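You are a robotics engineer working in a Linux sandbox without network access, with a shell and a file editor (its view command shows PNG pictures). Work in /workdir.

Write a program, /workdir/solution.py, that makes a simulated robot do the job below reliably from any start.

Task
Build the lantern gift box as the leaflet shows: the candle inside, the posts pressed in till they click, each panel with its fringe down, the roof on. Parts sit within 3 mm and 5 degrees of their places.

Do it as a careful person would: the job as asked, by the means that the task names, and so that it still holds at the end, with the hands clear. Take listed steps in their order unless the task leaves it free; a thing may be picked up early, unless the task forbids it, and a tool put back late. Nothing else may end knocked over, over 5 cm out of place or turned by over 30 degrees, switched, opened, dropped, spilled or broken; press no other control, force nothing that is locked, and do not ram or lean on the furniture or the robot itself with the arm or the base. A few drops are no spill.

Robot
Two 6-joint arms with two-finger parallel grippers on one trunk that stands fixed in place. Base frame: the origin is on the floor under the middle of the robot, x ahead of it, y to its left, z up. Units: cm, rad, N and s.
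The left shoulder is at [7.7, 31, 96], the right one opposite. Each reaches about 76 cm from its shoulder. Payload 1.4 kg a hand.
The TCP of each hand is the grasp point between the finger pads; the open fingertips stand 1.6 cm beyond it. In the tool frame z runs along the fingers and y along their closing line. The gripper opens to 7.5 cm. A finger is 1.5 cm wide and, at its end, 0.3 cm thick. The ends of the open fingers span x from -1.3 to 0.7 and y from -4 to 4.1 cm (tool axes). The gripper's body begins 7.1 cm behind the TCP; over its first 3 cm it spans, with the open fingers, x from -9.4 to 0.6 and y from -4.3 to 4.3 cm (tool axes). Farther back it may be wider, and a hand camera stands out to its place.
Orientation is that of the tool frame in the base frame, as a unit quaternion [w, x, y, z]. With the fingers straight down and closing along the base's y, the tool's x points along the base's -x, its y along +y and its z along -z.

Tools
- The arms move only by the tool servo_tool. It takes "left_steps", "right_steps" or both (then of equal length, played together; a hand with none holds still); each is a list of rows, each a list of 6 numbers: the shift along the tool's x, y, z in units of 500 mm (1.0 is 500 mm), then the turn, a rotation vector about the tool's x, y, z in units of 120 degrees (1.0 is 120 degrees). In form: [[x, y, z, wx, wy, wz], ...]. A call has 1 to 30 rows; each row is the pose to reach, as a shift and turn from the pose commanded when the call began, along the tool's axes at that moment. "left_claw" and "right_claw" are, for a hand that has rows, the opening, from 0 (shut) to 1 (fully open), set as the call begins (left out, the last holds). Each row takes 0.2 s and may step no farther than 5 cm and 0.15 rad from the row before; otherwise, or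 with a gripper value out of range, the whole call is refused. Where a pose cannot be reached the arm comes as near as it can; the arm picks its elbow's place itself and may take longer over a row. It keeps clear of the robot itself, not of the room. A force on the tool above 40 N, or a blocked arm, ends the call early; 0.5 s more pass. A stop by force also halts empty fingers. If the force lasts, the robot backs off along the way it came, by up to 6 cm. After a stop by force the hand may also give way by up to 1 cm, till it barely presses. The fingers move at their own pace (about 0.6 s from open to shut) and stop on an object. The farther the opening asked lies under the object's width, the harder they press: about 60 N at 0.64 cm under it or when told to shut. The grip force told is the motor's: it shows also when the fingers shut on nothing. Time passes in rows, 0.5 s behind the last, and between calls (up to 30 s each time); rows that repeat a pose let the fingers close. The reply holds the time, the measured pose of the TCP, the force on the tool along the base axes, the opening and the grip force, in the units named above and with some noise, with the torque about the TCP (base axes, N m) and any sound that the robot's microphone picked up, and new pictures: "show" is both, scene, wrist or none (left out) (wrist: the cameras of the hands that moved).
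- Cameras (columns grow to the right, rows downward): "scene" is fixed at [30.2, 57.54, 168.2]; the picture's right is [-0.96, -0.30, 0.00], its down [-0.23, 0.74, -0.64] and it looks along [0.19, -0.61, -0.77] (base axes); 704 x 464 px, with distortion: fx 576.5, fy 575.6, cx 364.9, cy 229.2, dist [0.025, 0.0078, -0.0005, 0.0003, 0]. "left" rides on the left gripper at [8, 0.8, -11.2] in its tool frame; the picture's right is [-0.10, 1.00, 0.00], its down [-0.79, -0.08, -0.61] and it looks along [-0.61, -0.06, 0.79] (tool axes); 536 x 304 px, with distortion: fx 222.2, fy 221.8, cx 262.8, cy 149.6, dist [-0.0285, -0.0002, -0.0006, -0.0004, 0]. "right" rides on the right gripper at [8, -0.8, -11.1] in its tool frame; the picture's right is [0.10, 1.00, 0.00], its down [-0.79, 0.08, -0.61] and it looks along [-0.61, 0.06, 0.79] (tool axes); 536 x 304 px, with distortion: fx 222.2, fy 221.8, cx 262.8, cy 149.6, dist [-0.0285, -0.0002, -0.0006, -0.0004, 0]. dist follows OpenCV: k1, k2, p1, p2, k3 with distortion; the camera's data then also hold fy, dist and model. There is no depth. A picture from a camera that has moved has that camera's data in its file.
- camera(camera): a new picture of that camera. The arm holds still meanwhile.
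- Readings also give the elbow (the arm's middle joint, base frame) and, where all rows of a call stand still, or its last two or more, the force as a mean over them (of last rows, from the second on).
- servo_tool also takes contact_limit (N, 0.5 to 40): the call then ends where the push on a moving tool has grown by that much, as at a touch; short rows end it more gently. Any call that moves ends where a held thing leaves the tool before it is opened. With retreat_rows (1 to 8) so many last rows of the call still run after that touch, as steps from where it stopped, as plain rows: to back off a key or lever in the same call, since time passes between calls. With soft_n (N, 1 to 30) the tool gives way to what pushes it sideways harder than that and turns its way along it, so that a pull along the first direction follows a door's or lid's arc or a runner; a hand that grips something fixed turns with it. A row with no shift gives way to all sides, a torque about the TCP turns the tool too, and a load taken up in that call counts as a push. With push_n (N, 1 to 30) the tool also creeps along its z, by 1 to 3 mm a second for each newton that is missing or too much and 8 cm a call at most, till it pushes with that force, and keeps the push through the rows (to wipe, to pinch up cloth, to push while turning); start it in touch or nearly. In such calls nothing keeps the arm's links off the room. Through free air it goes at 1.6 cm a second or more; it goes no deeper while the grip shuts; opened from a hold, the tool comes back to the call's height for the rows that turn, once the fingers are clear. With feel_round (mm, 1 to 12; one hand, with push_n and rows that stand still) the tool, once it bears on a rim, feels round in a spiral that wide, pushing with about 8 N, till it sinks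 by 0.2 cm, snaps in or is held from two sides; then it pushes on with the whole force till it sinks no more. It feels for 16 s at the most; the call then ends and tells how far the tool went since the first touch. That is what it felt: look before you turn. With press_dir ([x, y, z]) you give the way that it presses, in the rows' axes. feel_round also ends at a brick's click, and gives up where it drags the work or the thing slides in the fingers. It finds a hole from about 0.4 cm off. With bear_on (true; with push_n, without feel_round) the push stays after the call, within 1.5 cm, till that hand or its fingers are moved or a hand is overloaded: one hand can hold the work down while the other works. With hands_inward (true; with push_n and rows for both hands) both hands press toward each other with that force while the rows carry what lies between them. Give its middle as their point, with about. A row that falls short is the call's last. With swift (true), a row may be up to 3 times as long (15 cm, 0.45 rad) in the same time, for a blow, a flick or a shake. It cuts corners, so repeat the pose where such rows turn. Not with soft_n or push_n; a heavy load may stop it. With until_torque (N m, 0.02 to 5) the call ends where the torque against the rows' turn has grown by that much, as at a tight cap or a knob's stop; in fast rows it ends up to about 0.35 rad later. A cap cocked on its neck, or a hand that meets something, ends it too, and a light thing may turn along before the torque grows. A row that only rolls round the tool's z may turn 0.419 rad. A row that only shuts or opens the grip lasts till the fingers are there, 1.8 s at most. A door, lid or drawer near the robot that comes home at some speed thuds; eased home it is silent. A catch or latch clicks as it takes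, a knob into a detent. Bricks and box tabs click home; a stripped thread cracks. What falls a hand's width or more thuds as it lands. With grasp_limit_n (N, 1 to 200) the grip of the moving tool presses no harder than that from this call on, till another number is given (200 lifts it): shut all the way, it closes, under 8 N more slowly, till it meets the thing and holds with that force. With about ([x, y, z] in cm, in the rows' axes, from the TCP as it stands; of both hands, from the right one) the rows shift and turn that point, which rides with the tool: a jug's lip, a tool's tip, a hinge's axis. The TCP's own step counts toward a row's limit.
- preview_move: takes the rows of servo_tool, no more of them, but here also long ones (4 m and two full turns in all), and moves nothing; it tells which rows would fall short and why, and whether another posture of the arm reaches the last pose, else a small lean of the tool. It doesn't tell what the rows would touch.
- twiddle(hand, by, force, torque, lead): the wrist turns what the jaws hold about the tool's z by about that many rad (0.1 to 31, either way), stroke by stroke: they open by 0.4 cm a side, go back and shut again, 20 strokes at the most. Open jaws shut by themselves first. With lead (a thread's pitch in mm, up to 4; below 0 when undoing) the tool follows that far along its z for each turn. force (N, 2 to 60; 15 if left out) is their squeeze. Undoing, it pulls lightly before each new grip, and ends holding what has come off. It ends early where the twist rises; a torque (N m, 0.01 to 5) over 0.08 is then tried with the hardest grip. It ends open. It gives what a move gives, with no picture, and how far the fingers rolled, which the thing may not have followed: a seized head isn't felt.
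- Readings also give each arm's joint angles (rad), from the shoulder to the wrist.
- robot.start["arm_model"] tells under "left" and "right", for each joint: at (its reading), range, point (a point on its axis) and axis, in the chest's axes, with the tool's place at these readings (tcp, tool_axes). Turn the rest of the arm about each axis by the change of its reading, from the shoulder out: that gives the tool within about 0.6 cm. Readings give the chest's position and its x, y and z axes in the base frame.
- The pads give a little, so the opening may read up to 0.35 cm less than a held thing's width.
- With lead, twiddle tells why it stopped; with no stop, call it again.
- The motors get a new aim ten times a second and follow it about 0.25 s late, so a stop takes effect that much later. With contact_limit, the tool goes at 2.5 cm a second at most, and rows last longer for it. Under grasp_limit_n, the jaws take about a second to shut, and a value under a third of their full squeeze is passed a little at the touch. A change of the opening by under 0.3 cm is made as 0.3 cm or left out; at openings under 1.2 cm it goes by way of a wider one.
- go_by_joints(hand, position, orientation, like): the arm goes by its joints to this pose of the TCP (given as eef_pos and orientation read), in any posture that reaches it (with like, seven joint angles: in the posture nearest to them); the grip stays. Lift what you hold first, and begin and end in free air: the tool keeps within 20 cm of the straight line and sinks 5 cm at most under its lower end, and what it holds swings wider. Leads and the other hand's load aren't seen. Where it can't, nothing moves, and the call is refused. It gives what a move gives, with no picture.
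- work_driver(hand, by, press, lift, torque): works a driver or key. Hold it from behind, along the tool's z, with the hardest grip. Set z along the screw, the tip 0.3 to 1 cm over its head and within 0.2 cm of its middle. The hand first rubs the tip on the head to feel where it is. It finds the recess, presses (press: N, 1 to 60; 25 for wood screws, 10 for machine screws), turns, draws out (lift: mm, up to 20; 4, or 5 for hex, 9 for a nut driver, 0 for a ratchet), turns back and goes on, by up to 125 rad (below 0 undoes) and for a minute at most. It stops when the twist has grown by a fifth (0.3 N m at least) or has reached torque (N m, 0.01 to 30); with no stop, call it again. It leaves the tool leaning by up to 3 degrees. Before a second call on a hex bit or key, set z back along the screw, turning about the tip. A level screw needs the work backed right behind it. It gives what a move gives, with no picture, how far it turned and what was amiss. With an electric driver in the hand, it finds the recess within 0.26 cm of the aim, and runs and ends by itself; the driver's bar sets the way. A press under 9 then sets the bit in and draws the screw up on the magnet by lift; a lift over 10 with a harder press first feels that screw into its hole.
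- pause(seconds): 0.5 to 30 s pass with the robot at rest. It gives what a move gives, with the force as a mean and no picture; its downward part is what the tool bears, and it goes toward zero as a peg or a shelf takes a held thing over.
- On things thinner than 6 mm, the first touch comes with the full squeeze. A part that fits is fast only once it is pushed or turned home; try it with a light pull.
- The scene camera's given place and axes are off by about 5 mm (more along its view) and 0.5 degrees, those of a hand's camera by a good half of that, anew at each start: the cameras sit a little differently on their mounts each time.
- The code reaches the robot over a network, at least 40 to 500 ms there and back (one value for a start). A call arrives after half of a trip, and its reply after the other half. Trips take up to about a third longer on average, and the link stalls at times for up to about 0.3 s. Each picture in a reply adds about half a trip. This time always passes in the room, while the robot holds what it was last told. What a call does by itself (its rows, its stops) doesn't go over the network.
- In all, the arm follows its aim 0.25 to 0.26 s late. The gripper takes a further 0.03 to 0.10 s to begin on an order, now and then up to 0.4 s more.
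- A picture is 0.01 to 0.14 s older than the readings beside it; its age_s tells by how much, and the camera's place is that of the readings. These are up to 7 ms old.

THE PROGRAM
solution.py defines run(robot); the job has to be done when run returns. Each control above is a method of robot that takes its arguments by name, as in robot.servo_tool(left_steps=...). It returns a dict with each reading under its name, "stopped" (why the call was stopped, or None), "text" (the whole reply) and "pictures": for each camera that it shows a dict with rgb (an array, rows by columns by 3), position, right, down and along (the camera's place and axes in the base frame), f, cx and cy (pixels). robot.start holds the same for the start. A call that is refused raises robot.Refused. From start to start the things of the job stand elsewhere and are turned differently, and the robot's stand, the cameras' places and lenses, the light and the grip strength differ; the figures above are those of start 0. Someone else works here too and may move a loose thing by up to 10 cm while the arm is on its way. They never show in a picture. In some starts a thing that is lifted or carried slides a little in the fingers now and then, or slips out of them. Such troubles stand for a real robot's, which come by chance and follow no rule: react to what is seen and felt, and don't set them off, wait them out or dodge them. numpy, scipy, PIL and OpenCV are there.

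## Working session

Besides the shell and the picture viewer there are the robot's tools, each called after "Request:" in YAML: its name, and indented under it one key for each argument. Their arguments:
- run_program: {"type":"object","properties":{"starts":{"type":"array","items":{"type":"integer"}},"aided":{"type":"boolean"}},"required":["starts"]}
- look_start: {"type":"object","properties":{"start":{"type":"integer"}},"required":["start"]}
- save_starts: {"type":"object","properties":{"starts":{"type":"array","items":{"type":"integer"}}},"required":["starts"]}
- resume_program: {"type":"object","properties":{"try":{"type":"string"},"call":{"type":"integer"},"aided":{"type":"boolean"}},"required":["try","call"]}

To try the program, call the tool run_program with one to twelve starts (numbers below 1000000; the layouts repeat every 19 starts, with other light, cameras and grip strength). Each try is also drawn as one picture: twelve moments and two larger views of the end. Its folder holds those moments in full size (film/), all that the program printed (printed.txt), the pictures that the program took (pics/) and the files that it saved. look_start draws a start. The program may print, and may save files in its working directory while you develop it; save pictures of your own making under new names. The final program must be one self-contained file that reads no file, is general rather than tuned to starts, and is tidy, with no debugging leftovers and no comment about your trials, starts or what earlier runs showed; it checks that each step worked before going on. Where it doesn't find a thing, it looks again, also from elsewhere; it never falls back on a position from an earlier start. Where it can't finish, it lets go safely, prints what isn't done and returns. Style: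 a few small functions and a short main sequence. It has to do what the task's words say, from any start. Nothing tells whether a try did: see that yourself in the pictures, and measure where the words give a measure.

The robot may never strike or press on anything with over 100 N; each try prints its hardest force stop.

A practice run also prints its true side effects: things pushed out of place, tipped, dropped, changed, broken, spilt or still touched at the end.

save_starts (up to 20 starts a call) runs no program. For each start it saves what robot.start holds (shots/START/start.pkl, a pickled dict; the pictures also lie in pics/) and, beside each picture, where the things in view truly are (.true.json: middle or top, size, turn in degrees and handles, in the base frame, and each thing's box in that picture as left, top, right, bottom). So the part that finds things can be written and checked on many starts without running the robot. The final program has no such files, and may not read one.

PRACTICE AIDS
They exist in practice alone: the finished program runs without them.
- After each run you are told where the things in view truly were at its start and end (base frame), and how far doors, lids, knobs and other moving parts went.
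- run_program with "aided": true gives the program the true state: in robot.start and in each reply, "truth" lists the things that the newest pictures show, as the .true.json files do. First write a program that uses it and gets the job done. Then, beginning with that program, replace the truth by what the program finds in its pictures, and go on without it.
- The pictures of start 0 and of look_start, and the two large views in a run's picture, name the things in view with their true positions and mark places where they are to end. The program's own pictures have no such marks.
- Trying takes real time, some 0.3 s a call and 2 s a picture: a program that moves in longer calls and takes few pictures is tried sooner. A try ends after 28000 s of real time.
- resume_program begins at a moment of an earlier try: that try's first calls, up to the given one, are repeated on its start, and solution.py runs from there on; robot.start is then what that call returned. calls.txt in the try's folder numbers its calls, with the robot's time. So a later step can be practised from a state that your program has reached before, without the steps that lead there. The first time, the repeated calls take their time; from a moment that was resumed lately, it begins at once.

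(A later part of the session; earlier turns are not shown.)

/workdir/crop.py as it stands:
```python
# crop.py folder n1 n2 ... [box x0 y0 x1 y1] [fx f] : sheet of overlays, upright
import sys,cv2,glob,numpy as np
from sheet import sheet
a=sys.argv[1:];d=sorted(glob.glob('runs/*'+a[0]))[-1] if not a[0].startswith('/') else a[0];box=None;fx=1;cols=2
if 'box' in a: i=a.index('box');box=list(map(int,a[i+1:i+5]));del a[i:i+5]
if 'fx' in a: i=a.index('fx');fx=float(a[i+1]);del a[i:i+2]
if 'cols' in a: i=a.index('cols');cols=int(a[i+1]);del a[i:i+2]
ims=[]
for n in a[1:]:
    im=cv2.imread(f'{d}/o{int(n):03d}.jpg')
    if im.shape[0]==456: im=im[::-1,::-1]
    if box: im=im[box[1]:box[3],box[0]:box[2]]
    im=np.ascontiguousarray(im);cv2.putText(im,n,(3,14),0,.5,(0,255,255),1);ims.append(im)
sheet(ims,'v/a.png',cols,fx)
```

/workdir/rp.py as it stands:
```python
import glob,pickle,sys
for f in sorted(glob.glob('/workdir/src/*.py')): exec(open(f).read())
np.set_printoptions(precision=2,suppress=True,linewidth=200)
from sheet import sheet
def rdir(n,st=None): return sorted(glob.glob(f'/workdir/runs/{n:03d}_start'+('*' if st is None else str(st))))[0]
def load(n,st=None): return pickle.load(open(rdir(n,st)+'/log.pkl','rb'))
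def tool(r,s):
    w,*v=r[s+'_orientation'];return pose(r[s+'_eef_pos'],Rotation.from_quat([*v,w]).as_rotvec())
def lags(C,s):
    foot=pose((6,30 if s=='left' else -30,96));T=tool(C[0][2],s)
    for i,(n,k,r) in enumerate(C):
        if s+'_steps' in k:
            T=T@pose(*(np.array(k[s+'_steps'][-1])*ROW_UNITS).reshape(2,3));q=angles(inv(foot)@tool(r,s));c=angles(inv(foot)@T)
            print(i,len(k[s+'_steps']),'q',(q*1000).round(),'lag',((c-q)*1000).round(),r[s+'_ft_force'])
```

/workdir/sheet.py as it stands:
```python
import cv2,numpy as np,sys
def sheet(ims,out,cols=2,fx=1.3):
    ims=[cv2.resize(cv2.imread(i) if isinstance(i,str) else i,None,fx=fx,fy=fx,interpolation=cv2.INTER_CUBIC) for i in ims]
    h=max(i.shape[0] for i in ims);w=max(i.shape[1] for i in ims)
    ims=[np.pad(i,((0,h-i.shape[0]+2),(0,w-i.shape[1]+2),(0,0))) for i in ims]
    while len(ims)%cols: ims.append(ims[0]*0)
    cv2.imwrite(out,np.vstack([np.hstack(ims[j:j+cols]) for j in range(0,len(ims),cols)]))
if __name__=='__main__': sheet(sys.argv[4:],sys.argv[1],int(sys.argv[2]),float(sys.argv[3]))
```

Request:
run_program:
  starts: [227,228,229,230,231,232,233,234,235,236,237,238]
  aided: true

```text
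start 227: the program ran to its end; ended at 636 s after 322 calls; force stops 1, the hardest at 40 N; side effects: none; picture: runs/034_start227/film.png
truly, at the start (base frame, cm): lantern base middle [68.0, -7.3, 75.2], turned -85.0 degrees; battery candle middle [51.5, -11.9, 76.8], turned 79.0 degrees; lantern panel middle [45.8, 10.9, 79.6], turned -74.0 degrees; lantern panel middle [49.4, 11.9, 79.6], turned -74.0 degrees; lantern panel middle [52.9, 12.9, 79.6], turned -74.0 degrees; lantern panel middle [56.5, 13.8, 79.6], turned -74.0 degrees; lantern roof middle [60.1, -44.7, 77.5], turned -171.0 degrees; lantern post middle [45.5, -23.4, 80.5], turned -59.0 degrees; lantern post middle [50.3, -20.5, 80.5], turned -59.0 degrees; lantern post middle [48.3, -28.2, 80.5], turned -59.0 degrees; lantern post middle [53.2, -25.4, 80.5], turned -59.0 degrees; post stand middle [49.3, -24.4, 75.1], turned -59.0 degrees; yellow gift soap middle [49.0, 61.5, 75.6], turned 0.0 degrees; red gift tray right inner wall middle [47.0, 71.7, 74.1], turned to 0.0 degrees (shut 90.0, open 0.0); red gift tray right front ear middle [37.4, 77.0, 74.1], turned to 0.0 degrees (shut 90.0, open 0.0); panel rack middle [51.1, 12.4, 75.2], turned -74.0 degrees
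truly, at the end (base frame, cm): lantern base middle [35.8, -2.1, 75.2], turned 0.0 degrees; battery candle middle [35.8, -2.2, 78.5], turned 57.0 degrees; lantern panel middle [31.2, -2.2, 81.2], turned -90.0 degrees; lantern panel middle [35.9, -6.8, 81.2], turned 1.0 degrees; lantern panel middle [40.4, -2.2, 81.2], turned -90.0 degrees; lantern panel middle [35.8, 2.5, 81.2], turned 1.0 degrees; lantern roof middle [35.9, -2.1, 89.1], turned -90.0 degrees; lantern post middle [31.2, -6.8, 80.7], turned 0.0 degrees; lantern post middle [40.3, 2.5, 80.7], turned -89.0 degrees; lantern post middle [40.4, -6.7, 80.7], turned 0.0 degrees; lantern post middle [31.1, 2.4, 80.7], turned 0.0 degrees; yellow gift soap middle [49.0, 61.5, 75.6], turned 0.0 degrees
truly, parts that move: red gift tray right inner wall turns from 90 (shut) to 0 (open) degrees: 0 at the start, 0 to 0 on the way, 0 at the end; red gift tray right front ear turns from 90 (shut) to 0 (open) degrees: 0 at the start, 0 to 0 on the way, 0 at the end; red gift tray right wall top turns from 90 (shut) to 0 (open) degrees: 0 at the start, 0 to 0 on the way, 0 at the end; red gift tray right outer wall turns from 90 (shut) to 0 (open) degrees: 0 at the start, 0 to 0 on the way, 0 at the end
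The panel missed its seat.
The panel missed its seat.
The lantern is built.

start 228: the program ran to its end; ended at 757 s after 349 calls; force stops 0; side effects: none; picture: runs/034_start228/film.png
truly, at the start (base frame, cm): lantern base middle [44.3, 1.0, 75.2], turned -176.0 degrees; battery candle middle [67.0, 26.8, 76.8], turned -160.0 degrees; lantern panel middle [46.0, 23.7, 79.6], turned -121.0 degrees; lantern panel middle [49.2, 21.8, 79.6], turned -121.0 degrees; lantern panel middle [52.3, 19.8, 79.6], turned -121.0 degrees; lantern panel middle [55.5, 17.9, 79.6], turned -121.0 degrees; lantern roof middle [55.3, -38.9, 77.5], turned 16.0 degrees; lantern post middle [48.0, -12.9, 80.5], turned -98.0 degrees; lantern post middle [53.5, -13.7, 80.5], turned -98.0 degrees; lantern post middle [47.2, -18.5, 80.5], turned -98.0 degrees; lantern post middle [52.7, -19.3, 80.5], turned -98.0 degrees; panel rack middle [50.8, 20.8, 75.2], turned -121.0 degrees; yellow gift soap middle [49.0, 71.5, 75.6], turned 0.0 degrees
truly, at the end (base frame, cm): lantern base middle [36.8, -0.1, 75.2], turned -180.0 degrees; battery candle middle [36.9, -0.2, 78.5], turned 151.0 degrees; lantern panel middle [41.4, -0.1, 81.2], turned 90.0 degrees; lantern panel middle [36.7, 4.5, 81.2], turned -180.0 degrees; lantern panel middle [32.2, -0.2, 81.2], turned 90.0 degrees; lantern panel middle [36.8, -4.7, 81.2], turned -179.0 degrees; lantern roof middle [36.8, -0.1, 89.1], turned 91.0 degrees; lantern post middle [41.4, -4.7, 80.7], turned -179.0 degrees; lantern post middle [32.2, -4.8, 80.7], turned 1.0 degrees; lantern post middle [32.1, 4.4, 80.7], turned 1.0 degrees; lantern post middle [41.3, 4.5, 80.7], turned -89.0 degrees; yellow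 gift soap middle [49.0, 71.5, 75.6], turned 0.0 degrees
The post missed its seat.
The panel missed its seat.
The panel missed its seat.
The lantern is built.

start 229: the program ran to its end; ended at 746 s after 318 calls; force stops 0; side effects: none; picture: runs/034_start229/film.png
truly, at the start (base frame, cm): lantern base middle [47.3, 4.0, 75.2], turned -139.0 degrees; battery candle middle [33.2, 13.7, 76.8], turned 5.0 degrees; lantern panel middle [49.0, 25.6, 79.6], turned -111.0 degrees; lantern panel middle [52.4, 24.3, 79.6], turned -111.0 degrees; lantern panel middle [55.9, 22.9, 79.6], turned -111.0 degrees; lantern panel middle [59.3, 21.6, 79.6], turned -111.0 degrees; lantern roof middle [48.3, -41.7, 77.5], turned -37.0 degrees; lantern post middle [48.2, -15.8, 80.5], turned -113.0 degrees; lantern post middle [53.4, -18.0, 80.5], turned -113.0 degrees; lantern post middle [46.1, -21.0, 80.5], turned -113.0 degrees; lantern post middle [51.2, -23.2, 80.5], turned -113.0 degrees; post stand middle [49.7, -19.5, 75.1], turned -113.0 degrees; yellow gift soap middle [39.0, 71.5, 75.6], turned 0.0 degrees; panel rack middle [54.2, 23.6, 75.2], turned -111.0 degrees; red gift tray right inner wall middle [37.0, 81.7, 74.1], turned to 0.0 degrees (shut 90.0, open 0.0)
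truly, at the end (base frame, cm): lantern base middle [35.7, -0.8, 75.2], turned 180.0 degrees; battery candle middle [35.7, -0.8, 78.5], turned 20.0 degrees; lantern panel middle [35.6, -5.4, 81.2], turned 180.0 degrees; lantern panel middle [40.2, -0.8, 81.2], turned 90.0 degrees; lantern panel middle [35.7, 3.8, 81.2], turned 180.0 degrees; lantern panel middle [31.1, -0.8, 81.2], turned 90.0 degrees; lantern roof middle [35.7, -0.8, 89.1], turned 0.0 degrees; lantern post middle [31.1, 3.9, 80.7], turned -90.0 degrees; lantern post middle [40.3, 3.8, 80.7], turned -90.0 degrees; lantern post middle [31.0, -5.3, 80.7], turned -1.0 degrees; lantern post middle [40.2, -5.4, 80.7], turned -90.0 degrees
truly, parts that move: red gift tray right inner wall turns from 90 (shut) to 0 (open) degrees: 0 at the start, 0 to 0 on the way, 0 at the end; red gift tray right front ear turns from 90 (shut) to 0 (open) degrees: 0 at the start, 0 to 0 on the way, 0 at the end; red gift tray right wall top turns from 90 (shut) to 0 (open) degrees: 0 at the start, 0 to 0 on the way, 0 at the end
Trouble: the base slipped out.
The lantern is built.

start 230: the program ran to its end; ended at 1055 s after 457 calls; force stops 0; side effects: none; picture: runs/034_start230/film.png
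truly, at the start (base frame, cm): lantern base middle [52.3, -7.2, 75.2], turned -86.0 degrees; battery candle middle [43.7, 11.1, 76.8], turned -104.0 degrees; lantern panel middle [52.1, 11.5, 79.6], turned -79.0 degrees; lantern panel middle [55.7, 12.2, 79.6], turned -79.0 degrees; lantern panel middle [59.3, 12.9, 79.6], turned -79.0 degrees; lantern panel middle [63.0, 13.6, 79.6], turned -79.0 degrees; lantern roof middle [55.7, -43.5, 77.5], turned -15.0 degrees; lantern post middle [38.8, -23.8, 80.5], turned -73.0 degrees; lantern post middle [44.1, -22.2, 80.5], turned -73.0 degrees; lantern post middle [40.4, -29.2, 80.5], turned -73.0 degrees; lantern post middle [45.7, -27.6, 80.5], turned -73.0 degrees; post stand middle [42.2, -25.7, 75.1], turned -73.0 degrees; yellow gift soap middle [39.0, 61.5, 75.6], turned 0.0 degrees; red gift tray right inner wall middle [37.0, 71.7, 74.1], turned to 0.0 degrees (shut 90.0, open 0.0); red gift tray right wall top middle [37.0, 74.5, 74.1], turned to 0.0 degrees (shut 90.0, open 0.0); red gift tray right front ear middle [27.4, 77.0, 74.1], turned to 0.0 degrees (shut 90.0, open 0.0)
truly, at the end (base frame, cm): lantern base middle [33.5, 2.0, 75.2], turned 1.0 degrees; battery candle middle [33.5, 1.9, 78.5], turned 121.0 degrees; lantern panel middle [33.5, 6.6, 81.2], turned 1.0 degrees; lantern panel middle [28.9, 1.9, 81.2], turned -89.0 degrees; lantern panel middle [33.6, -2.7, 81.2], turned 1.0 degrees; lantern panel middle [38.1, 2.0, 81.2], turned -89.0 degrees; lantern roof middle [33.6, 2.0, 89.1], turned 91.0 degrees; lantern post middle [38.2, -2.6, 80.7], turned -89.0 degrees; lantern post middle [38.1, 6.6, 80.7], turned 1.0 degrees; lantern post middle [29.0, -2.7, 80.7], turned 1.0 degrees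; lantern post middle [28.9, 6.5, 80.7], turned 2.0 degrees; post stand middle [41.9, -25.8, 75.1], turned -73.0 degrees
truly, parts that move: red gift tray right inner wall turns from 90 (shut) to 0 (open) degrees: 0 at the start, 0 to 0 on the way, 0 at the end; red gift tray right wall top turns from 90 (shut) to 0 (open) degrees: 0 at the start, 0 to 0 on the way, 0 at the end; red gift tray right front ear turns from 90 (shut) to 0 (open) degrees: 0 at the start, 0 to 0 on the way, 0 at the end; red gift tray right outer wall turns from 90 (shut) to 0 (open) degrees: 0 at the start, 0 to 0 on the way, 0 at the end; red gift tray right back ear turns from 90 (shut) to 0 (open) degrees: 0 at the start, 0 to 0 on the way, 0 at the end
Trouble: the candle has moved.
The panel missed its seat.
The panel missed its seat.
The panel missed its seat.
The panel missed its seat.
The panel missed its seat.
The panel missed its seat.
The panel missed its seat.
The panel missed its seat.
Trouble: the panel does not go in.
The panel missed its seat.
The panel missed its seat.
The lantern is built.

start 231: the program ran to its end; ended at 677 s after 330 calls; force stops 0; side effects: none; picture: runs/034_start231/film.png
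truly, at the start (base frame, cm): lantern base middle [48.5, 5.6, 75.2], turned -27.0 degrees; battery candle middle [46.8, 43.7, 76.8], turned 23.0 degrees; lantern panel middle [54.4, 26.7, 79.6], turned -109.0 degrees; lantern panel middle [57.9, 25.5, 79.6], turned -109.0 degrees; lantern panel middle [61.4, 24.3, 79.6], turned -109.0 degrees; lantern panel middle [65.0, 23.2, 79.6], turned -109.0 degrees; lantern roof middle [57.0, -40.3, 77.5], turned 70.0 degrees; lantern post middle [48.9, -16.2, 80.5], turned -76.0 degrees; lantern post middle [54.3, -14.8, 80.5], turned -76.0 degrees; lantern post middle [50.2, -21.6, 80.5], turned -76.0 degrees; lantern post middle [55.6, -20.3, 80.5], turned -76.0 degrees; yellow gift soap middle [49.0, 71.5, 75.6], turned 0.0 degrees; panel rack middle [59.7, 24.9, 75.2], turned -109.0 degrees; post stand middle [52.2, -18.2, 75.1], turned -76.0 degrees
truly, at the end (base frame, cm): lantern base middle [37.6, 1.0, 75.2], turned 0.0 degrees; lantern panel middle [42.2, 0.9, 81.2], turned 90.0 degrees; lantern panel middle [37.6, 5.6, 81.2], turned 180.0 degrees; lantern panel middle [32.9, 0.9, 81.2], turned 89.0 degrees; lantern panel middle [37.6, -3.7, 81.2], turned 180.0 degrees; lantern roof middle [37.6, 1.0, 89.1], turned 90.0 degrees; lantern post middle [32.9, -3.6, 80.7], turned 0.0 degrees; lantern post middle [33.0, 5.6, 80.7], turned -1.0 degrees; lantern post middle [42.1, -3.7, 80.7], turned -90.0 degrees; lantern post middle [42.2, 5.5, 80.7], turned -1.0 degrees; yellow gift soap middle [49.0, 71.5, 75.6], turned 0.0 degrees
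truly, parts that move: red gift tray right inner wall turns from 90 (shut) to 0 (open) degrees: 0 at the start, 0 to 0 on the way, 0 at the end; red gift tray right wall top turns from 90 (shut) to 0 (open) degrees: 0 at the start, 0 to 0 on the way, 0 at the end; red gift tray right outer wall turns from 90 (shut) to 0 (open) degrees: 0 at the start, 0 to 0 on the way, 0 at the end
The panel missed its seat.
The lantern is built.

start 232: the program ran to its end; ended at 583 s after 269 calls; force stops 0; side effects: none; picture: runs/034_start232/film.png
truly, at the start (base frame, cm): lantern base middle [53.3, 7.0, 75.2], turned -91.0 degrees; battery candle middle [45.0, 33.2, 76.8], turned -163.0 degrees; lantern panel middle [35.6, 21.9, 79.6], turned -80.0 degrees; lantern panel middle [39.2, 22.6, 79.6], turned -80.0 degrees; lantern panel middle [42.8, 23.2, 79.6], turned -80.0 degrees; lantern panel middle [46.5, 23.9, 79.6], turned -80.0 degrees; lantern roof middle [54.3, -31.2, 77.5], turned -178.0 degrees; lantern post middle [48.8, -5.8, 80.5], turned -115.0 degrees; lantern post middle [53.9, -8.2, 80.5], turned -115.0 degrees; lantern post middle [46.4, -10.9, 80.5], turned -115.0 degrees; lantern post middle [51.5, -13.2, 80.5], turned -115.0 degrees; panel rack middle [41.0, 22.9, 75.2], turned -80.0 degrees; post stand middle [50.2, -9.5, 75.1], turned -115.0 degrees
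truly, at the end (base frame, cm): lantern base middle [34.5, -0.4, 75.2], turned -90.0 degrees; battery candle middle [34.4, -0.4, 78.5], turned 85.0 degrees; lantern panel middle [34.4, 4.3, 81.2], turned 0.0 degrees; lantern panel middle [29.8, -0.3, 81.2], turned -90.0 degrees; lantern panel middle [34.4, -5.0, 81.2], turned 0.0 degrees; lantern panel middle [39.1, -0.4, 81.2], turned -90.0 degrees; lantern roof middle [34.5, -0.4, 89.1], turned -90.0 degrees; lantern post middle [39.1, -5.0, 80.7], turned -180.0 degrees; lantern post middle [29.9, -5.0, 80.7], turned -90.0 degrees; lantern post middle [29.9, 4.2, 80.7], turned -90.0 degrees; lantern post middle [39.1, 4.2, 80.7], turned 0.0 degrees; panel rack middle [40.8, 22.9, 75.2], turned -80.0 degrees
The lantern is built.

start 233: the program ran to its end; ended at 724 s after 361 calls; force stops 0; side effects: none; picture: runs/034_start233/film.png
truly, at the start (base frame, cm): lantern base middle [62.2, 24.2, 75.2], turned -20.0 degrees; battery candle middle [61.4, 47.9, 76.8], turned -128.0 degrees; lantern panel middle [38.4, 43.7, 79.6], turned -108.0 degrees; lantern panel middle [41.9, 42.5, 79.6], turned -108.0 degrees; lantern panel middle [45.4, 41.4, 79.6], turned -108.0 degrees; lantern panel middle [49.0, 40.2, 79.6], turned -108.0 degrees; lantern roof middle [48.1, -13.7, 77.5], turned -105.0 degrees; lantern post middle [34.9, 18.5, 80.5], turned -93.0 degrees; lantern post middle [40.5, 18.2, 80.5], turned -93.0 degrees; lantern post middle [34.7, 12.9, 80.5], turned -93.0 degrees; lantern post middle [40.3, 12.7, 80.5], turned -93.0 degrees; panel rack middle [43.7, 41.9, 75.2], turned -108.0 degrees; post stand middle [37.6, 15.6, 75.1], turned -93.0 degrees
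truly, at the end (base frame, cm): lantern base middle [32.5, -0.4, 75.2], turned -89.0 degrees; battery candle middle [32.4, -0.5, 78.5], turned -120.0 degrees; lantern panel middle [37.0, -0.3, 81.2], turned 91.0 degrees; lantern panel middle [32.3, 4.2, 81.2], turned -178.0 degrees; lantern panel middle [27.9, -0.4, 81.2], turned 91.0 degrees; lantern panel middle [32.6, -5.0, 81.2], turned -178.0 degrees; lantern roof middle [32.5, -0.4, 89.1], turned -88.0 degrees; lantern post middle [27.8, 4.1, 80.7], turned -178.0 degrees; lantern post middle [37.2, -4.9, 80.7], turned -178.0 degrees; lantern post middle [37.0, 4.3, 80.7], turned 1.0 degrees; lantern post middle [28.0, -5.1, 80.7], turned -178.0 degrees; panel rack middle [43.4, 42.0, 75.2], turned -107.0 degrees
The post missed its seat.
The panel missed its seat.
The panel missed its seat.
The panel missed its seat.
The lantern is built.

start 234: the program ran to its end; ended at 611 s after 297 calls; force stops 0; side effects: none; picture: runs/034_start234/film.png
truly, at the start (base frame, cm): lantern base middle [45.1, 3.5, 75.2], turned 140.0 degrees; battery candle middle [48.6, 32.2, 76.8], turned 41.0 degrees; lantern panel middle [41.9, 19.9, 79.6], turned -87.0 degrees; lantern panel middle [45.6, 20.1, 79.6], turned -87.0 degrees; lantern panel middle [49.3, 20.3, 79.6], turned -87.0 degrees; lantern panel middle [53.0, 20.5, 79.6], turned -87.0 degrees; lantern roof middle [43.9, -30.1, 77.5], turned 76.0 degrees; lantern post middle [46.5, -11.9, 80.5], turned -83.0 degrees; lantern post middle [52.0, -11.3, 80.5], turned -83.0 degrees; lantern post middle [47.1, -17.5, 80.5], turned -83.0 degrees; lantern post middle [52.7, -16.8, 80.5], turned -83.0 degrees; yellow gift soap middle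 [39.0, 71.5, 75.6], turned 0.0 degrees; panel rack middle [47.5, 20.2, 75.2], turned -87.0 degrees
truly, at the end (base frame, cm): lantern base middle [36.0, 0.0, 75.2], turned 90.0 degrees; battery candle middle [36.1, -0.1, 78.5], turned 49.0 degrees; lantern panel middle [40.7, 0.0, 81.2], turned -90.0 degrees; lantern panel middle [36.1, 4.5, 81.2], turned -1.0 degrees; lantern panel middle [31.4, 0.0, 81.2], turned -91.0 degrees; lantern panel middle [35.9, -4.6, 81.2], turned 0.0 degrees; lantern roof middle [36.1, -0.1, 89.1], turned 90.0 degrees; lantern post middle [31.4, -4.6, 80.7], turned -1.0 degrees; lantern post middle [40.6, -4.6, 80.7], turned -90.0 degrees; lantern post middle [31.5, 4.6, 80.7], turned 0.0 degrees; lantern post middle [40.7, 4.6, 80.7], turned 0.0 degrees
truly, parts that move: red gift tray right inner wall turns from 90 (shut) to 0 (open) degrees: 0 at the start, 0 to 0 on the way, 0 at the end; red gift tray right front ear turns from 90 (shut) to 0 (open) degrees: 0 at the start, 0 to 0 on the way, 0 at the end; red gift tray right wall top turns from 90 (shut) to 0 (open) degrees: 0 at the start, 0 to 0 on the way, 0 at the end
Trouble: the base slipped out.
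The lantern is built.

start 235: the program ran to its end; ended at 823 s after 358 calls; force stops 0; side effects: none; picture: runs/034_start235/film.png
truly, at the start (base frame, cm): lantern base middle [36.3, 10.5, 75.2], turned 78.0 degrees; battery candle middle [56.8, 19.4, 76.8], turned 104.0 degrees; lantern panel middle [38.2, 25.4, 79.6], turned -82.0 degrees; lantern panel middle [41.9, 25.9, 79.6], turned -82.0 degrees; lantern panel middle [45.6, 26.4, 79.6], turned -82.0 degrees; lantern panel middle [49.2, 27.0, 79.6], turned -82.0 degrees; lantern roof middle [46.0, -20.6, 77.5], turned 124.0 degrees; lantern post middle [48.9, 1.5, 80.5], turned -70.0 degrees; lantern post middle [54.1, 3.4, 80.5], turned -70.0 degrees; lantern post middle [50.8, -3.7, 80.5], turned -70.0 degrees; lantern post middle [56.0, -1.9, 80.5], turned -70.0 degrees; panel rack middle [43.7, 26.2, 75.2], turned -82.0 degrees; post stand middle [52.5, -0.2, 75.1], turned -70.0 degrees
truly, at the end (base frame, cm): lantern base middle [32.7, 38.9, 75.2], turned 90.0 degrees; lantern panel middle [32.7, 43.5, 81.2], turned 0.0 degrees; lantern roof middle [32.7, 39.0, 89.1], turned -90.0 degrees; lantern post middle [37.3, 43.5, 80.7], turned -90.0 degrees; lantern post middle [37.4, 34.3, 80.7], turned 0.0 degrees; lantern post middle [28.1, 43.5, 80.7], turned 90.0 degrees; panel rack middle [43.6, 26.2, 75.2], turned -82.0 degrees; yellow gift soap middle [39.0, 81.5, 75.6], turned 0.0 degrees
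The post missed its seat.
The post missed its seat.
The lantern is built.

start 236: the program ran to its end; ended at 745 s after 310 calls; force stops 0; side effects: none; picture: runs/034_start236/film.png
truly, at the start (base frame, cm): lantern base middle [44.2, 1.3, 75.2], turned -114.0 degrees; battery candle middle [51.0, 45.1, 76.8], turned 46.0 degrees; lantern panel middle [41.8, 23.4, 79.6], turned -125.0 degrees; lantern panel middle [44.8, 21.3, 79.6], turned -125.0 degrees; lantern panel middle [47.9, 19.1, 79.6], turned -125.0 degrees; lantern panel middle [50.9, 17.0, 79.6], turned -125.0 degrees; lantern roof middle [45.3, -32.1, 77.5], turned 0.0 degrees; lantern post middle [50.4, -12.5, 80.5], turned -87.0 degrees; lantern post middle [56.0, -12.2, 80.5], turned -87.0 degrees; lantern post middle [50.7, -18.1, 80.5], turned -87.0 degrees; lantern post middle [56.3, -17.8, 80.5], turned -87.0 degrees; post stand middle [53.3, -15.2, 75.1], turned -87.0 degrees; yellow gift soap middle [39.0, 71.5, 75.6], turned 0.0 degrees; panel rack middle [46.3, 20.2, 75.2], turned -125.0 degrees
truly, at the end (base frame, cm): lantern base middle [36.6, -0.2, 75.2], turned -89.0 degrees; battery candle middle [36.7, -0.1, 78.5], turned 25.0 degrees; lantern panel middle [36.6, 4.4, 81.2], turned -179.0 degrees; lantern panel middle [32.1, -0.2, 81.2], turned 91.0 degrees; lantern panel middle [36.6, -4.8, 81.2], turned -179.0 degrees; lantern panel middle [41.3, -0.2, 81.2], turned 91.0 degrees; lantern roof middle [36.7, -0.2, 89.1], turned 91.0 degrees; lantern post middle [41.2, 4.5, 80.7], turned -179.0 degrees; lantern post middle [32.1, -4.8, 80.7], turned 0.0 degrees; lantern post middle [41.3, -4.7, 80.7], turned -90.0 degrees; lantern post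 middle [32.0, 4.4, 80.7], turned 0.0 degrees
truly, parts that move: red gift tray right inner wall turns from 90 (shut) to 0 (open) degrees: 0 at the start, 0 to 0 on the way, 0 at the end; red gift tray right front ear turns from 90 (shut) to 0 (open) degrees: 0 at the start, 0 to 0 on the way, 0 at the end; red gift tray right wall top turns from 90 (shut) to 0 (open) degrees: 0 at the start, 0 to 0 on the way, 0 at the end
The candle missed its seat.
The panel missed its seat.
The lantern is built.

start 237: the program ran to its end; ended at 717 s after 334 calls; force stops 1, the hardest at 40 N; side effects: none; picture: runs/034_start237/film.png
truly, at the start (base frame, cm): lantern base middle [63.8, 5.4, 75.2], turned -92.0 degrees; battery candle middle [52.0, -4.0, 76.8], turned 85.0 degrees; lantern panel middle [38.8, 17.8, 79.6], turned -102.0 degrees; lantern panel middle [42.5, 17.0, 79.6], turned -102.0 degrees; lantern panel middle [46.1, 16.2, 79.6], turned -102.0 degrees; lantern panel middle [49.7, 15.5, 79.6], turned -102.0 degrees; lantern roof middle [57.1, -39.7, 77.5], turned 73.0 degrees; lantern post middle [49.8, -16.4, 80.5], turned -104.0 degrees; lantern post middle [55.3, -17.8, 80.5], turned -104.0 degrees; lantern post middle [48.4, -21.8, 80.5], turned -104.0 degrees; lantern post middle [53.9, -23.2, 80.5], turned -104.0 degrees; yellow gift soap middle [44.0, 66.5, 75.6], turned 0.0 degrees; panel rack middle [44.3, 16.6, 75.2], turned -102.0 degrees; red gift tray right inner wall middle [42.0, 76.7, 74.1], turned to 0.0 degrees (shut 90.0, open 0.0)
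truly, at the end (base frame, cm): lantern base middle [35.5, 0.4, 75.2], turned -179.0 degrees; battery candle middle [35.6, 0.4, 78.5], turned 129.0 degrees; lantern panel middle [40.1, 0.4, 81.2], turned -89.0 degrees; lantern panel middle [35.4, 5.0, 81.2], turned 1.0 degrees; lantern panel middle [30.9, 0.3, 81.2], turned -89.0 degrees; lantern panel middle [35.6, -4.2, 81.2], turned 1.0 degrees; lantern roof middle [35.5, 0.3, 89.1], turned 91.0 degrees; lantern post middle [40.0, 5.0, 80.7], turned -179.0 degrees; lantern post middle [30.9, -4.3, 80.7], turned 1.0 degrees; lantern post middle [30.8, 4.9, 80.7], turned 1.0 degrees; lantern post middle [40.1, -4.2, 80.7], turned -89.0 degrees; yellow gift soap middle [44.0, 66.5, 75.6], turned 0.0 degrees; red gift tray right front ear middle [32.4, 82.0, 74.1], turned to 0.0 degrees (shut 90.0, open 0.0); red gift tray right inner wall middle [42.0, 76.7, 74.1], turned to 0.0 degrees (shut 90.0, open 0.0); red gift tray right wall top middle [42.0, 79.5, 74.1], turned to 0.0 degrees (shut 90.0, open 0.0)
truly, parts that move: red gift tray right inner wall turns from 90 (shut) to 0 (open) degrees: 0 at the start, 0 to 0 on the way, 0 at the end; red gift tray right front ear turns from 90 (shut) to 0 (open) degrees: 0 at the start, 0 to 0 on the way, 0 at the end; red gift tray right wall top turns from 90 (shut) to 0 (open) degrees: 0 at the start, 0 to 0 on the way, 0 at the end; red gift tray right outer wall turns from 90 (shut) to 0 (open) degrees: 0 at the start, 0 to 0 on the way, 0 at the end
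Trouble: the candle has moved.
The candle missed its seat.
The panel missed its seat.
Trouble: the fingers missed the roof.
The lantern is built.

start 238: the program ran to its end; ended at 651 s after 303 calls; force stops 0; side effects: none; picture: runs/034_start238/film.png
truly, at the start (base frame, cm): lantern base middle [52.0, 9.5, 75.2], turned 33.0 degrees; battery candle middle [51.0, 46.1, 76.8], turned -34.0 degrees; lantern panel middle [44.0, 29.2, 79.6], turned -105.0 degrees; lantern panel middle [47.6, 28.3, 79.6], turned -105.0 degrees; lantern panel middle [51.1, 27.3, 79.6], turned -105.0 degrees; lantern panel middle [54.7, 26.4, 79.6], turned -105.0 degrees; lantern roof middle [60.2, -33.5, 77.5], turned 65.0 degrees; lantern post middle [47.1, -6.9, 80.5], turned -76.0 degrees; lantern post middle [52.5, -5.6, 80.5], turned -76.0 degrees; lantern post middle [48.4, -12.3, 80.5], turned -76.0 degrees; lantern post middle [53.8, -11.0, 80.5], turned -76.0 degrees; panel rack middle [49.3, 27.8, 75.2], turned -105.0 degrees; yellow gift soap middle [44.0, 76.5, 75.6], turned 0.0 degrees
truly, at the end (base frame, cm): lantern base middle [33.5, 0.0, 75.2], turned 0.0 degrees; battery candle middle [33.4, 0.0, 78.5], turned -57.0 degrees; lantern panel middle [33.5, 4.5, 81.2], turned 180.0 degrees; lantern panel middle [28.9, 0.1, 81.2], turned 90.0 degrees; lantern panel middle [33.5, -4.6, 81.2], turned 180.0 degrees; lantern panel middle [38.1, -0.1, 81.2], turned 90.0 degrees; lantern roof middle [33.5, 0.0, 89.1], turned 90.0 degrees; lantern post middle [38.1, 4.6, 80.7], turned -90.0 degrees; lantern post middle [28.9, -4.6, 80.7], turned -1.0 degrees; lantern post middle [28.9, 4.6, 80.7], turned -1.0 degrees; lantern post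 middle [38.1, -4.6, 80.7], turned -90.0 degrees; yellow gift soap middle [44.0, 76.5, 75.6], turned 0.0 degrees; panel rack middle [49.1, 27.9, 75.2], turned -105.0 degrees
truly, parts that move: red gift tray right inner wall turns from 90 (shut) to 0 (open) degrees: 0 at the start, 0 to 0 on the way, 0 at the end; red gift tray right wall top turns from 90 (shut) to 0 (open) degrees: 0 at the start, 0 to 0 on the way, 0 at the end
The post missed its seat.
The lantern is built.
```

```bash
cd /workdir && python3 ok.py 034; for s in 227 237; do grep -B6 -A4 -i "force\b.*40\|above 40\|! .*force on" runs/034_start$s/out.txt | cut -c1-220 | head -24; echo; done; grep PLAN runs/034_start235/out.txt | head -4; cat tr.py
```

```text
034_start227 10 worst 0.14 cm tilt 0 stand 0.4cm 0° rack 0.5cm -1°
034_start228 10 worst 0.14 cm tilt 0 rack 2.4cm 0° stand 0.4cm 0°
034_start229 10 worst 0.14 cm tilt 0 stand 0.3cm 0° rack 2.3cm 0°
034_start230 10 worst 0.11 cm tilt 0 stand 0.3cm 0° rack 2.3cm 0°
034_start231 10 worst 0.14 cm tilt 0 rack 2.2cm 0° stand 0.6cm -1°
034_start232 10 worst 0.14 cm tilt 0 rack 0.2cm 0° stand 0.4cm 0°
034_start233 10 worst 0.14 cm tilt 0 rack 0.3cm 1° stand 0.3cm 1°
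034_start234 10 worst 0.14 cm tilt 0 rack 0.3cm 0° stand 0.4cm 0°
034_start235 10 worst 0.10 cm tilt 0 rack 0.1cm 0° stand 2.1cm -1°
034_start236 10 worst 0.14 cm tilt 0 stand 0.4cm 0° rack 0.1cm 0°
034_start237 10 worst 0.11 cm tilt 0 rack 0.2cm 1° stand 0.6cm -1°
034_start238 10 worst 0.10 cm tilt 0 rack 0.2cm 0° stand 0.4cm -1°
  look 23 r ba0.90
  look 25 r ba0.80
  took base 4.06 [ 0.71  0.05 -0.16  0.25  1.7  -0.34]
    trials [0.8  0.69]
  look 29 r ba0.80 held [ 0.02  0.   -0.01  0.02 -3.05 -0.11]
  settle 34 x3 0.40
   ! 35 stopped in row 2 (right hand): the force on the tool passed its limit at 40 N (the readings are from after the stop); the commanded pose is now the measured one {'stopped in row 2 (right hand)': 'the force on the
  look 38 r ba0.97 ra0.99
PLAN 38 t83 candle right 0.18 lean 10 install [ 50.24 -11.37] [0. 0.]
  look 41 r ba0.89 st0.94 ra0.97 ca0.88
  settle 43 x2 0.08
--
    trials [0.94]
  look 164 r ba0.93 ra0.98 po0.94 held [ 0.   -0.    0.01  0.07  0.04 -0.08]
  settle 166 x2 0.08
  look 167 r ba0.92 ra1.00 held [ 0.   -0.    0.01  0.07  0.04 -0.08]
  hover [0.11 0.01 1.91 0.49 0.33 0.11] aim [0. 0.] drift [0. 0.]
  down [-0.02  0.    0.7   0.01 -0.34  0.04]
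   ! 169 stopped in row 1 (right hand): the force on the tool changed by as much as was asked; the commanded pose now lies on the row's line, as far along as the tool got {'stopped in row 1 (right hand)': "the force on t
  press 12 [-0.01  0.08  0.17  0.24 -0.25  0.15] False
   ! 171 None {'heard': 'snap'}
  press 20 [-0.07 -0.02  0.06  0.07 -0.6   0.37] True
  look 172 r ba0.92 ra0.94 held [ 0.   -0.    0.01  0.07  0.04 -0.08]

  left at [-0.    0.02  0.   -0.14 -0.01 -0.  ] 1.00
PLAN 289 t628 roof right 0.29 lean 20 install [ 57.83 -41.2 ] [0. 0.]
  look 294 r ro0.85
  settle 297 x3 0.08
  look 298 r ro0.84
  look 300 r ro0.77
   ! 301 stopped in row 1 (right hand): the force on the tool passed its limit at 40 N (the readings are from after the stop); the commanded pose is now the measured one {'stopped in row 1 (right hand)': 'the force on th
  took roof 2.90 [ 0.3  -0.09  0.21  0.53  0.19  0.08]
TROUBLE the fingers missed the roof
  look 304 r ro0.90
PLAN 304 t661 roof right 0.30 lean 25 install [ 57.74 -41.08] [0. 0.]

PLAN 16 t44 base left -0.51 lean 10 carry [36.39 10.71] [33. 39.]
PLAN 35 t113 candle left 0.38 lean 20 install [56.89 19.46] [0. 0.]
PLAN 62 t166 post right 0.00 lean 25 drag [48.79  1.76] [43.03  5.8 ]
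PLAN 77 t206 post left 0.14 lean 15 install [48.71  7.56] [4.6 4.6]
# tr.py run start first last : true pose of the held part in the base's frame beside the estimate
exec(open('rp.py').read())
C,S,_=load(int(sys.argv[1]),int(sys.argv[2]));a,b=map(int,sys.argv[3:5]);base=None
for n,cam,arms,T in S:
    tr=C[n][2].get('truth') or [];tr=tr.get('things',[]) if isinstance(tr,dict) else tr
    for t in tr:
        if t['name']=='lantern base': base=t
    if not a<=n<=b: continue
    held=[t for t in T if t[3]]
    if not held: continue
    kind,P=held[0][:2];mid=moved(P,Z*dict(panel=4.85,post=4.3,candle=2.8,roof=3.5,base=1.2)[kind]);B=[t[1] for t in T if t[0]=='base'][0]
    c=min([t for t in tr if kind in t['name'] and 'rack' not in t['name'] and 'stand' not in t['name']],key=lambda t:norm(t['centre']-mid),default=None)
    if c: print(n,'est',mid-B[:3,3],'yaw %.1f tilt %.1f'%(np.degrees(yaw(P)-yaw(B))%90,np.degrees(np.arccos(P[2,2]))),'true',np.array(c['centre'])-base['centre']+(0,0,1.2),(c['yaw']-base['yaw'])%90,c['tilt'],'base',base['centre'][:2],base['yaw'],C[n-1][2]['stopped'] and C[n-1][2]['stopped'][:30])
```

```bash
cd /workdir && grep -E "PLAN|hover|down|  end|TROUBLE|took|!" runs/034_start230/out.txt | sed -n '/PLAN.*panel/,$p' | cut -c1-150 | head -70
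```

```text
PLAN 175 t463 panel left 0.04 lean 20 drag [51.59 10.73] [44.74  9.46]
  took panel 0.21 [ 0.01  0.   -0.11  0.04 -0.18  0.19]
PLAN 192 t508 panel left 0.14 lean 10 install [48.25 10.1 ] [0.  4.6]
  took panel 0.21 [-0.07 -0.03  0.21  0.27 -0.09  0.1 ]
  hover [-0.06 -0.06 10.59 -0.03  0.12  0.09] aim [0. 0.] drift [0. 0.]
  down [ 0.02  0.05  9.29  0.38 -0.44  0.12]
  end [ 0.02  0.02  9.32  0.5  -0.59 -0.07]
  hover [-0.01  0.01 10.57 -0.2   0.04  0.01] aim [0. 0.] drift [0.01 0.03]
  down [ 0.07 -0.01  9.55  0.39 -0.69 -0.03]
  end [ 0.05  0.02  9.59  0.43 -0.8  -0.05]
  hover [-0.26  0.05 10.65  0.07  0.46  0.08] aim [-0.15  0.  ] drift [0.06 0.02]
  down [-0.28  0.11  9.58  0.72 -0.69  0.28]
  end [-0.22  0.05  9.62  0.79 -0.76  0.05]
  hover [ 0.26 -0.08 10.57  0.04 -0.01 -0.09] aim [ 0.15 -0.  ] drift [-0.02  0.09]
  down [ 0.3  -0.03  9.58  0.78 -0.91 -0.12]
  end [ 0.37 -0.04  9.61  0.8  -1.01 -0.06]
  hover [-0.06 -0.16 10.52 -0.01  0.05  0.39] aim [-0.   -0.12] drift [0.07 0.08]
  down [ 0.12 -0.1   9.57  0.45 -0.52  0.02]
  end [ 0.11 -0.06  9.58  0.54 -0.61  0.12]
  hover [-0.12 -0.06 10.54 -0.21  0.09 -0.11] aim [0.   0.12] drift [0.14 0.09]
  down [ 0.02 -0.06  9.51  0.27 -0.55  0.  ]
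  end [-0.01 -0.01  9.55  0.27 -0.65 -0.12]
  hover [-0.44 -0.07 10.47  0.08  0.14 -0.28] aim [-0.28 -0.05] drift [ 0.15 -0.02]
  down [-0.32  0.07  9.55  0.41 -0.34 -0.26]
  end [-0.29  0.05  9.57  0.47 -0.42 -0.23]
  hover [ 0.18 -0.06 10.51 -0.02  0.23 -0.08] aim [0.28 0.05] drift [0.13 0.05]
  down [ 0.23 -0.06  9.57  0.29 -0.26  0.03]
  end [ 0.22 -0.03  9.58  0.32 -0.32  0.01]
  hover [ 0.03  0.01  2.08  0.04  0.15 -0.18] aim [0. 0.] drift [0. 0.]
  down [ 0.07 -0.    0.64  0.08 -0.09  0.23]
  end [ 0.04  0.    0.44  0.34 -0.03  0.11]
TROUBLE the panel does not go in
PLAN 308 t731 panel left 0.16 lean 10 install [48.27 10.14] [0.  4.6]
  took panel 0.21 [-0.01  0.02  0.19  0.28  0.16  0.2 ]
  hover [ 0.02 -0.01 10.63  0.19 -0.18  0.22] aim [0. 0.] drift [0. 0.]
  down [ 0.1  -0.01  8.41 -0.06 -0.1   0.21]
  end [ 0.13  0.   -0.04  0.2  -0.17  0.12]
PLAN 330 t776 panel left 0.28 lean 20 install [51.56 10.8 ] [-4.6  0. ]
  took panel 0.21 [ 0.03  0.03 -0.1  -0.18 -0.42  0.06]
  hover [-0.08  0.06 10.59  0.19  0.03  0.16] aim [0. 0.] drift [0. 0.]
  down [-0.11 -0.03  8.3   0.24 -0.07 -0.05]
  end [ 0.03 -0.03  0.    0.05 -0.25 -0.11]
PLAN 353 t826 panel left 0.61 lean 30 install [55.43 11.58] [-0.  -4.6]
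  took panel 0.21 [-0.12  0.06 -0.12  0.23 -0.02  0.05]
  hover [-0.06  0.01 10.47  0.19  0.14  0.14] aim [0. 0.] drift [0. 0.]
  down [ 0.34  0.    9.64  0.44 -0.58  0.09]
  end [ 0.3   0.02  9.68  0.64 -0.68  0.16]
  hover [-0.2   0.04 10.62  0.2  -0.01  0.16] aim [0. 0.] drift [0.15 0.  ]
  down [-0.02  0.    8.48  0.01 -0.11 -0.09]
  end [-0.01 -0.02  0.06  0.32 -0.09 -0.01]
PLAN 382 t888 panel left -0.08 lean 10 drag [44.5   9.36] [49.53 10.24]
  took panel 0.21 [ 0.04  0.04 -0.06  0.01 -0.09  0.02]
PLAN 396 t916 panel left 0.19 lean 15 install [49.39 10.14] [4.6 0. ]
  took panel 0.21 [-0.1  -0.03  0.    0.08 -0.2   0.1 ]
  hover [ 0.03  0.06 10.6   0.06 -0.07  0.12] aim [0. 0.] drift [0. 0.]
  down [ 0.25 -0.11  9.68 -0.39 -0.75  0.17]
  end [ 0.26 -0.1   9.71 -0.4  -0.78  0.17]
  hover [-0.14  0.13 10.56  0.15 -0.12  0.25] aim [0. 0.] drift [ 0.15 -0.07]
  down [-0.06  0.05  8.32  0.07 -0.23  0.12]
  end [ 0.04 -0.02  0.07 -0.16 -0.74  0.03]
PLAN 427 t983 roof right 0.19 lean 15 install [ 55.11 -44.69] [0. 0.]
  took roof 2.10 [0.66 0.08 0.58 0.26 1.56 0.16]
  hover [-0.03  0.1   1.41  0.02  0.51  0.01] aim [0. 0.] drift [0. 0.]
  down [ 0.04  0.04  0.33  0.35  0.34 -0.04]
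  end [-0.01  0.    0.22 -0.02 -0.08 -0.03]
```

```bash
cd /workdir && python3 tr.py 34 230 195 300 2>&1 | cut -c1-150 | awk 'NR<16 || NR%4==0'; sed -n '/PLAN 192/,/look 230/p' runs/034_start230/out.txt | cut -c1-140 | head -50
```

```text
202 est [15.3   8.73  7.44] yaw 10.8 tilt 0.4 true [15.3  8.9  7.4] 11.0 0 base [33.5, 2.0] 1.0 None
204 est [-4.45  0.33 19.24] yaw 89.9 tilt 4.4 true [-4.4  0.1 19.4] 0.0 0 base [33.5, 2.0] 1.0 None
207 est [-4.61  0.11 17.69] yaw 89.6 tilt 0.4 true [-4.6 -0.1 18. ] 0.0 4 base [33.5, 2.0] 1.0 None
210 est [-4.65  0.02 17.84] yaw 0.1 tilt 0.1 true [-4.6 -0.2 18.1] 0.0 3 base [33.5, 2.0] 1.0 None
212 est [-4.62  0.   16.57] yaw 89.9 tilt 0.8 true [-4.6 -0.3 16.8] 0.0 4 base [33.5, 2.0] 1.0 None
217 est [-4.58  0.13 18.52] yaw 89.6 tilt 1.1 true [-4.6 -0.4 18.5] 0.0 4 base [33.5, 2.0] 1.0 None
220 est [-4.57 -0.01 17.82] yaw 0.0 tilt 0.2 true [-4.5 -0.4 17.8] 1.0 3 base [33.5, 2.0] 1.0 None
222 est [-4.62 -0.01 16.84] yaw 89.9 tilt 0.9 true [-4.6 -0.4 16.8] 1.0 4 base [33.5, 2.0] 1.0 None
226 est [-4.67  0.1  18.35] yaw 0.1 tilt 0.6 true [-4.7 -0.3 18.2] 1.0 3 base [33.5, 2.0] 1.0 None
228 est [-4.56  0.19 17.9 ] yaw 0.1 tilt 0.5 true [-4.5 -0.3 17.8] 1.0 3 base [33.5, 2.0] 1.0 None
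230 est [-4.62  0.25 16.87] yaw 0.0 tilt 1.1 true [-4.6 -0.2 16.8] 1.0 4 base [33.5, 2.0] 1.0 None
234 est [-4.79  0.5  17.9 ] yaw 0.0 tilt 0.5 true [-4.8  0.  17.8] 1.0 3 base [33.5, 2.0] 1.0 None
236 est [-4.63 -0.09 17.74] yaw 89.7 tilt 0.4 true [-4.6 -0.5 17.7] 0.0 3 base [33.5, 2.0] 1.0 None
240 est [-4.68 -0.29 17.82] yaw 89.9 tilt 0.0 true [-4.6 -0.7 17.8] 1.0 3 base [33.5, 2.0] 1.0 None
242 est [-4.71 -0.31 16.86] yaw 89.9 tilt 1.3 true [-4.7 -0.8 16.8] 1.0 4 base [33.5, 2.0] 1.0 None
246 est [-4.74 -0.16 18.16] yaw 0.2 tilt 0.8 true [-4.7 -0.6 18. ] 1.0 4 base [33.5, 2.0] 1.0 None
256 est [-4.68 -0.09 18.32] yaw 0.4 tilt 0.6 true [-4.7 -0.6 18.3] 1.0 4 base [33.5, 2.0] 1.0 None
266 est [-4.71  0.31 17.97] yaw 89.8 tilt 0.5 true [-4.7 -0.2 17.9] 0.0 4 base [33.5, 2.0] 1.0 None
276 est [-4.59  0.3  16.82] yaw 89.8 tilt 0.6 true [-4.6 -0.2 16.8] 0.0 4 base [33.5, 2.0] 1.0 None
286 est [-4.66 -0.23 16.83] yaw 0.0 tilt 0.5 true [-4.6 -0.7 16.8] 1.0 4 base [33.5, 2.0] 1.0 None
299 est [15.27  8.69  7.73] yaw 10.5 tilt 0.2 true [15.3  8.8  7.4] 11.0 1 base [33.5, 2.0] 1.0 None
PLAN 192 t508 panel left 0.14 lean 10 install [48.25 10.1 ] [0.  4.6]
  look 195 l ba0.90 ra0.83
  settle 196 x1 0.16
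  look 197 l ba0.90 ra0.84
  look 199 l ba0.86 ra0.87
  took panel 0.21 [-0.07 -0.03  0.21  0.27 -0.09  0.1 ]
    trials [0.93]
  look 202 l ba0.89 st0.80 ra0.84 pa0.93 held [ 0.   -0.    0.   -0.01 -0.07 -0.06]
    trials [0.66 0.81]
  look 204 l ba0.93 st1.00 ro0.90 pa0.81 held [ 0.08 -0.    0.13  0.01  3.81  0.03]
  settle 206 x2 0.11
    trials [0.76 0.8 ]
  look 207 l ba0.94 st0.99 ro0.94 pa0.76 held [ 0.14 -0.01  0.16 -0.02  3.31  0.16]
  settle 209 x2 0.11
    trials [0.69 0.76]
  look 210 l ba0.92 st0.99 ro0.96 pa0.69 held [ 0.16 -0.01  0.13  0.    3.22  0.21]
  hover [-0.06 -0.06 10.59 -0.03  0.12  0.09] aim [0. 0.] drift [0. 0.]
  down [ 0.02  0.05  9.29  0.38 -0.44  0.12]
    trials [0.91]
  look 212 l ba0.92 st1.00 ro0.94 pa0.91 held [ 0.17 -0.01  0.1  -0.05  3.08  0.33]
  end [ 0.02  0.02  9.32  0.5  -0.59 -0.07]
    trials [0.97]
  look 217 r ba0.96 ra0.98 pa0.97 held [ 0.26 -0.02 -0.12  0.11  2.63  0.62]
  settle 219 x2 0.03
    trials [0.8  0.84]
  look 220 l ba0.91 st1.00 ro0.92 pa0.80 held [ 0.25 -0.02 -0.15  0.15  2.49  0.81]
  hover [-0.01  0.01 10.57 -0.2   0.04  0.01] aim [0. 0.] drift [0.01 0.03]
  down [ 0.07 -0.01  9.55  0.39 -0.69 -0.03]
    trials [0.91]
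  look 222 l ba0.92 st0.98 ro0.90 pa0.91 held [ 0.25 -0.02 -0.15  0.11  2.43  0.83]
  end [ 0.05  0.02  9.59  0.43 -0.8  -0.05]
    trials [1.]
  look 226 r ba0.96 ra0.97 pa1.00 held [ 0.26 -0.01 -0.19  0.08  2.35  0.73]
  settle 227 x1 0.08
    trials [0.87 0.87]
  look 228 l ba0.92 st1.00 ro0.94 pa0.87 held [ 0.3  -0.01 -0.21  0.04  2.62  0.78]
  hover [-0.26  0.05 10.65  0.07  0.46  0.08] aim [-0.15  0.  ] drift [0.06 0.02]
  down [-0.28  0.11  9.58  0.72 -0.69  0.28]
    trials [0.93]
  look 230 l ba0.90 st0.98 ro0.95 pa0.93 held [ 0.3  -0.01 -0.21  0.01  2.58  0.8 ]
```

```bash
cd /workdir && python3 crop.py runs/034_start230 204 210 217 226 cols 2 fx 0.8
```

```text
Traceback (most recent call last):
  File "/workdir/crop.py", line 4, in <module>
    a=sys.argv[1:];d=sorted(glob.glob('runs/*'+a[0]))[-1] if not a[0].startswith('/') else a[0];box=None;fx=1;cols=2
                     ~~~~~~~~~~~~~~~~~~~~~~~~~~~~~~~~^^^^
IndexError: list index out of range
```

View /workdir/v/a.png

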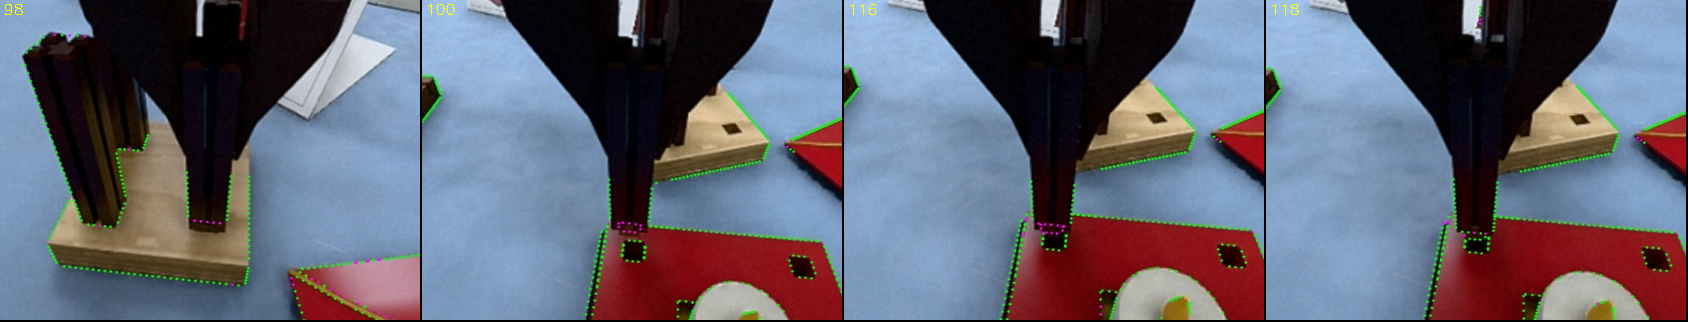

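```bash
cd /workdir && python3 crop.py 034_start230 204 210 217 226 cols 2 fx 0.8
```

```text
(no output)
```

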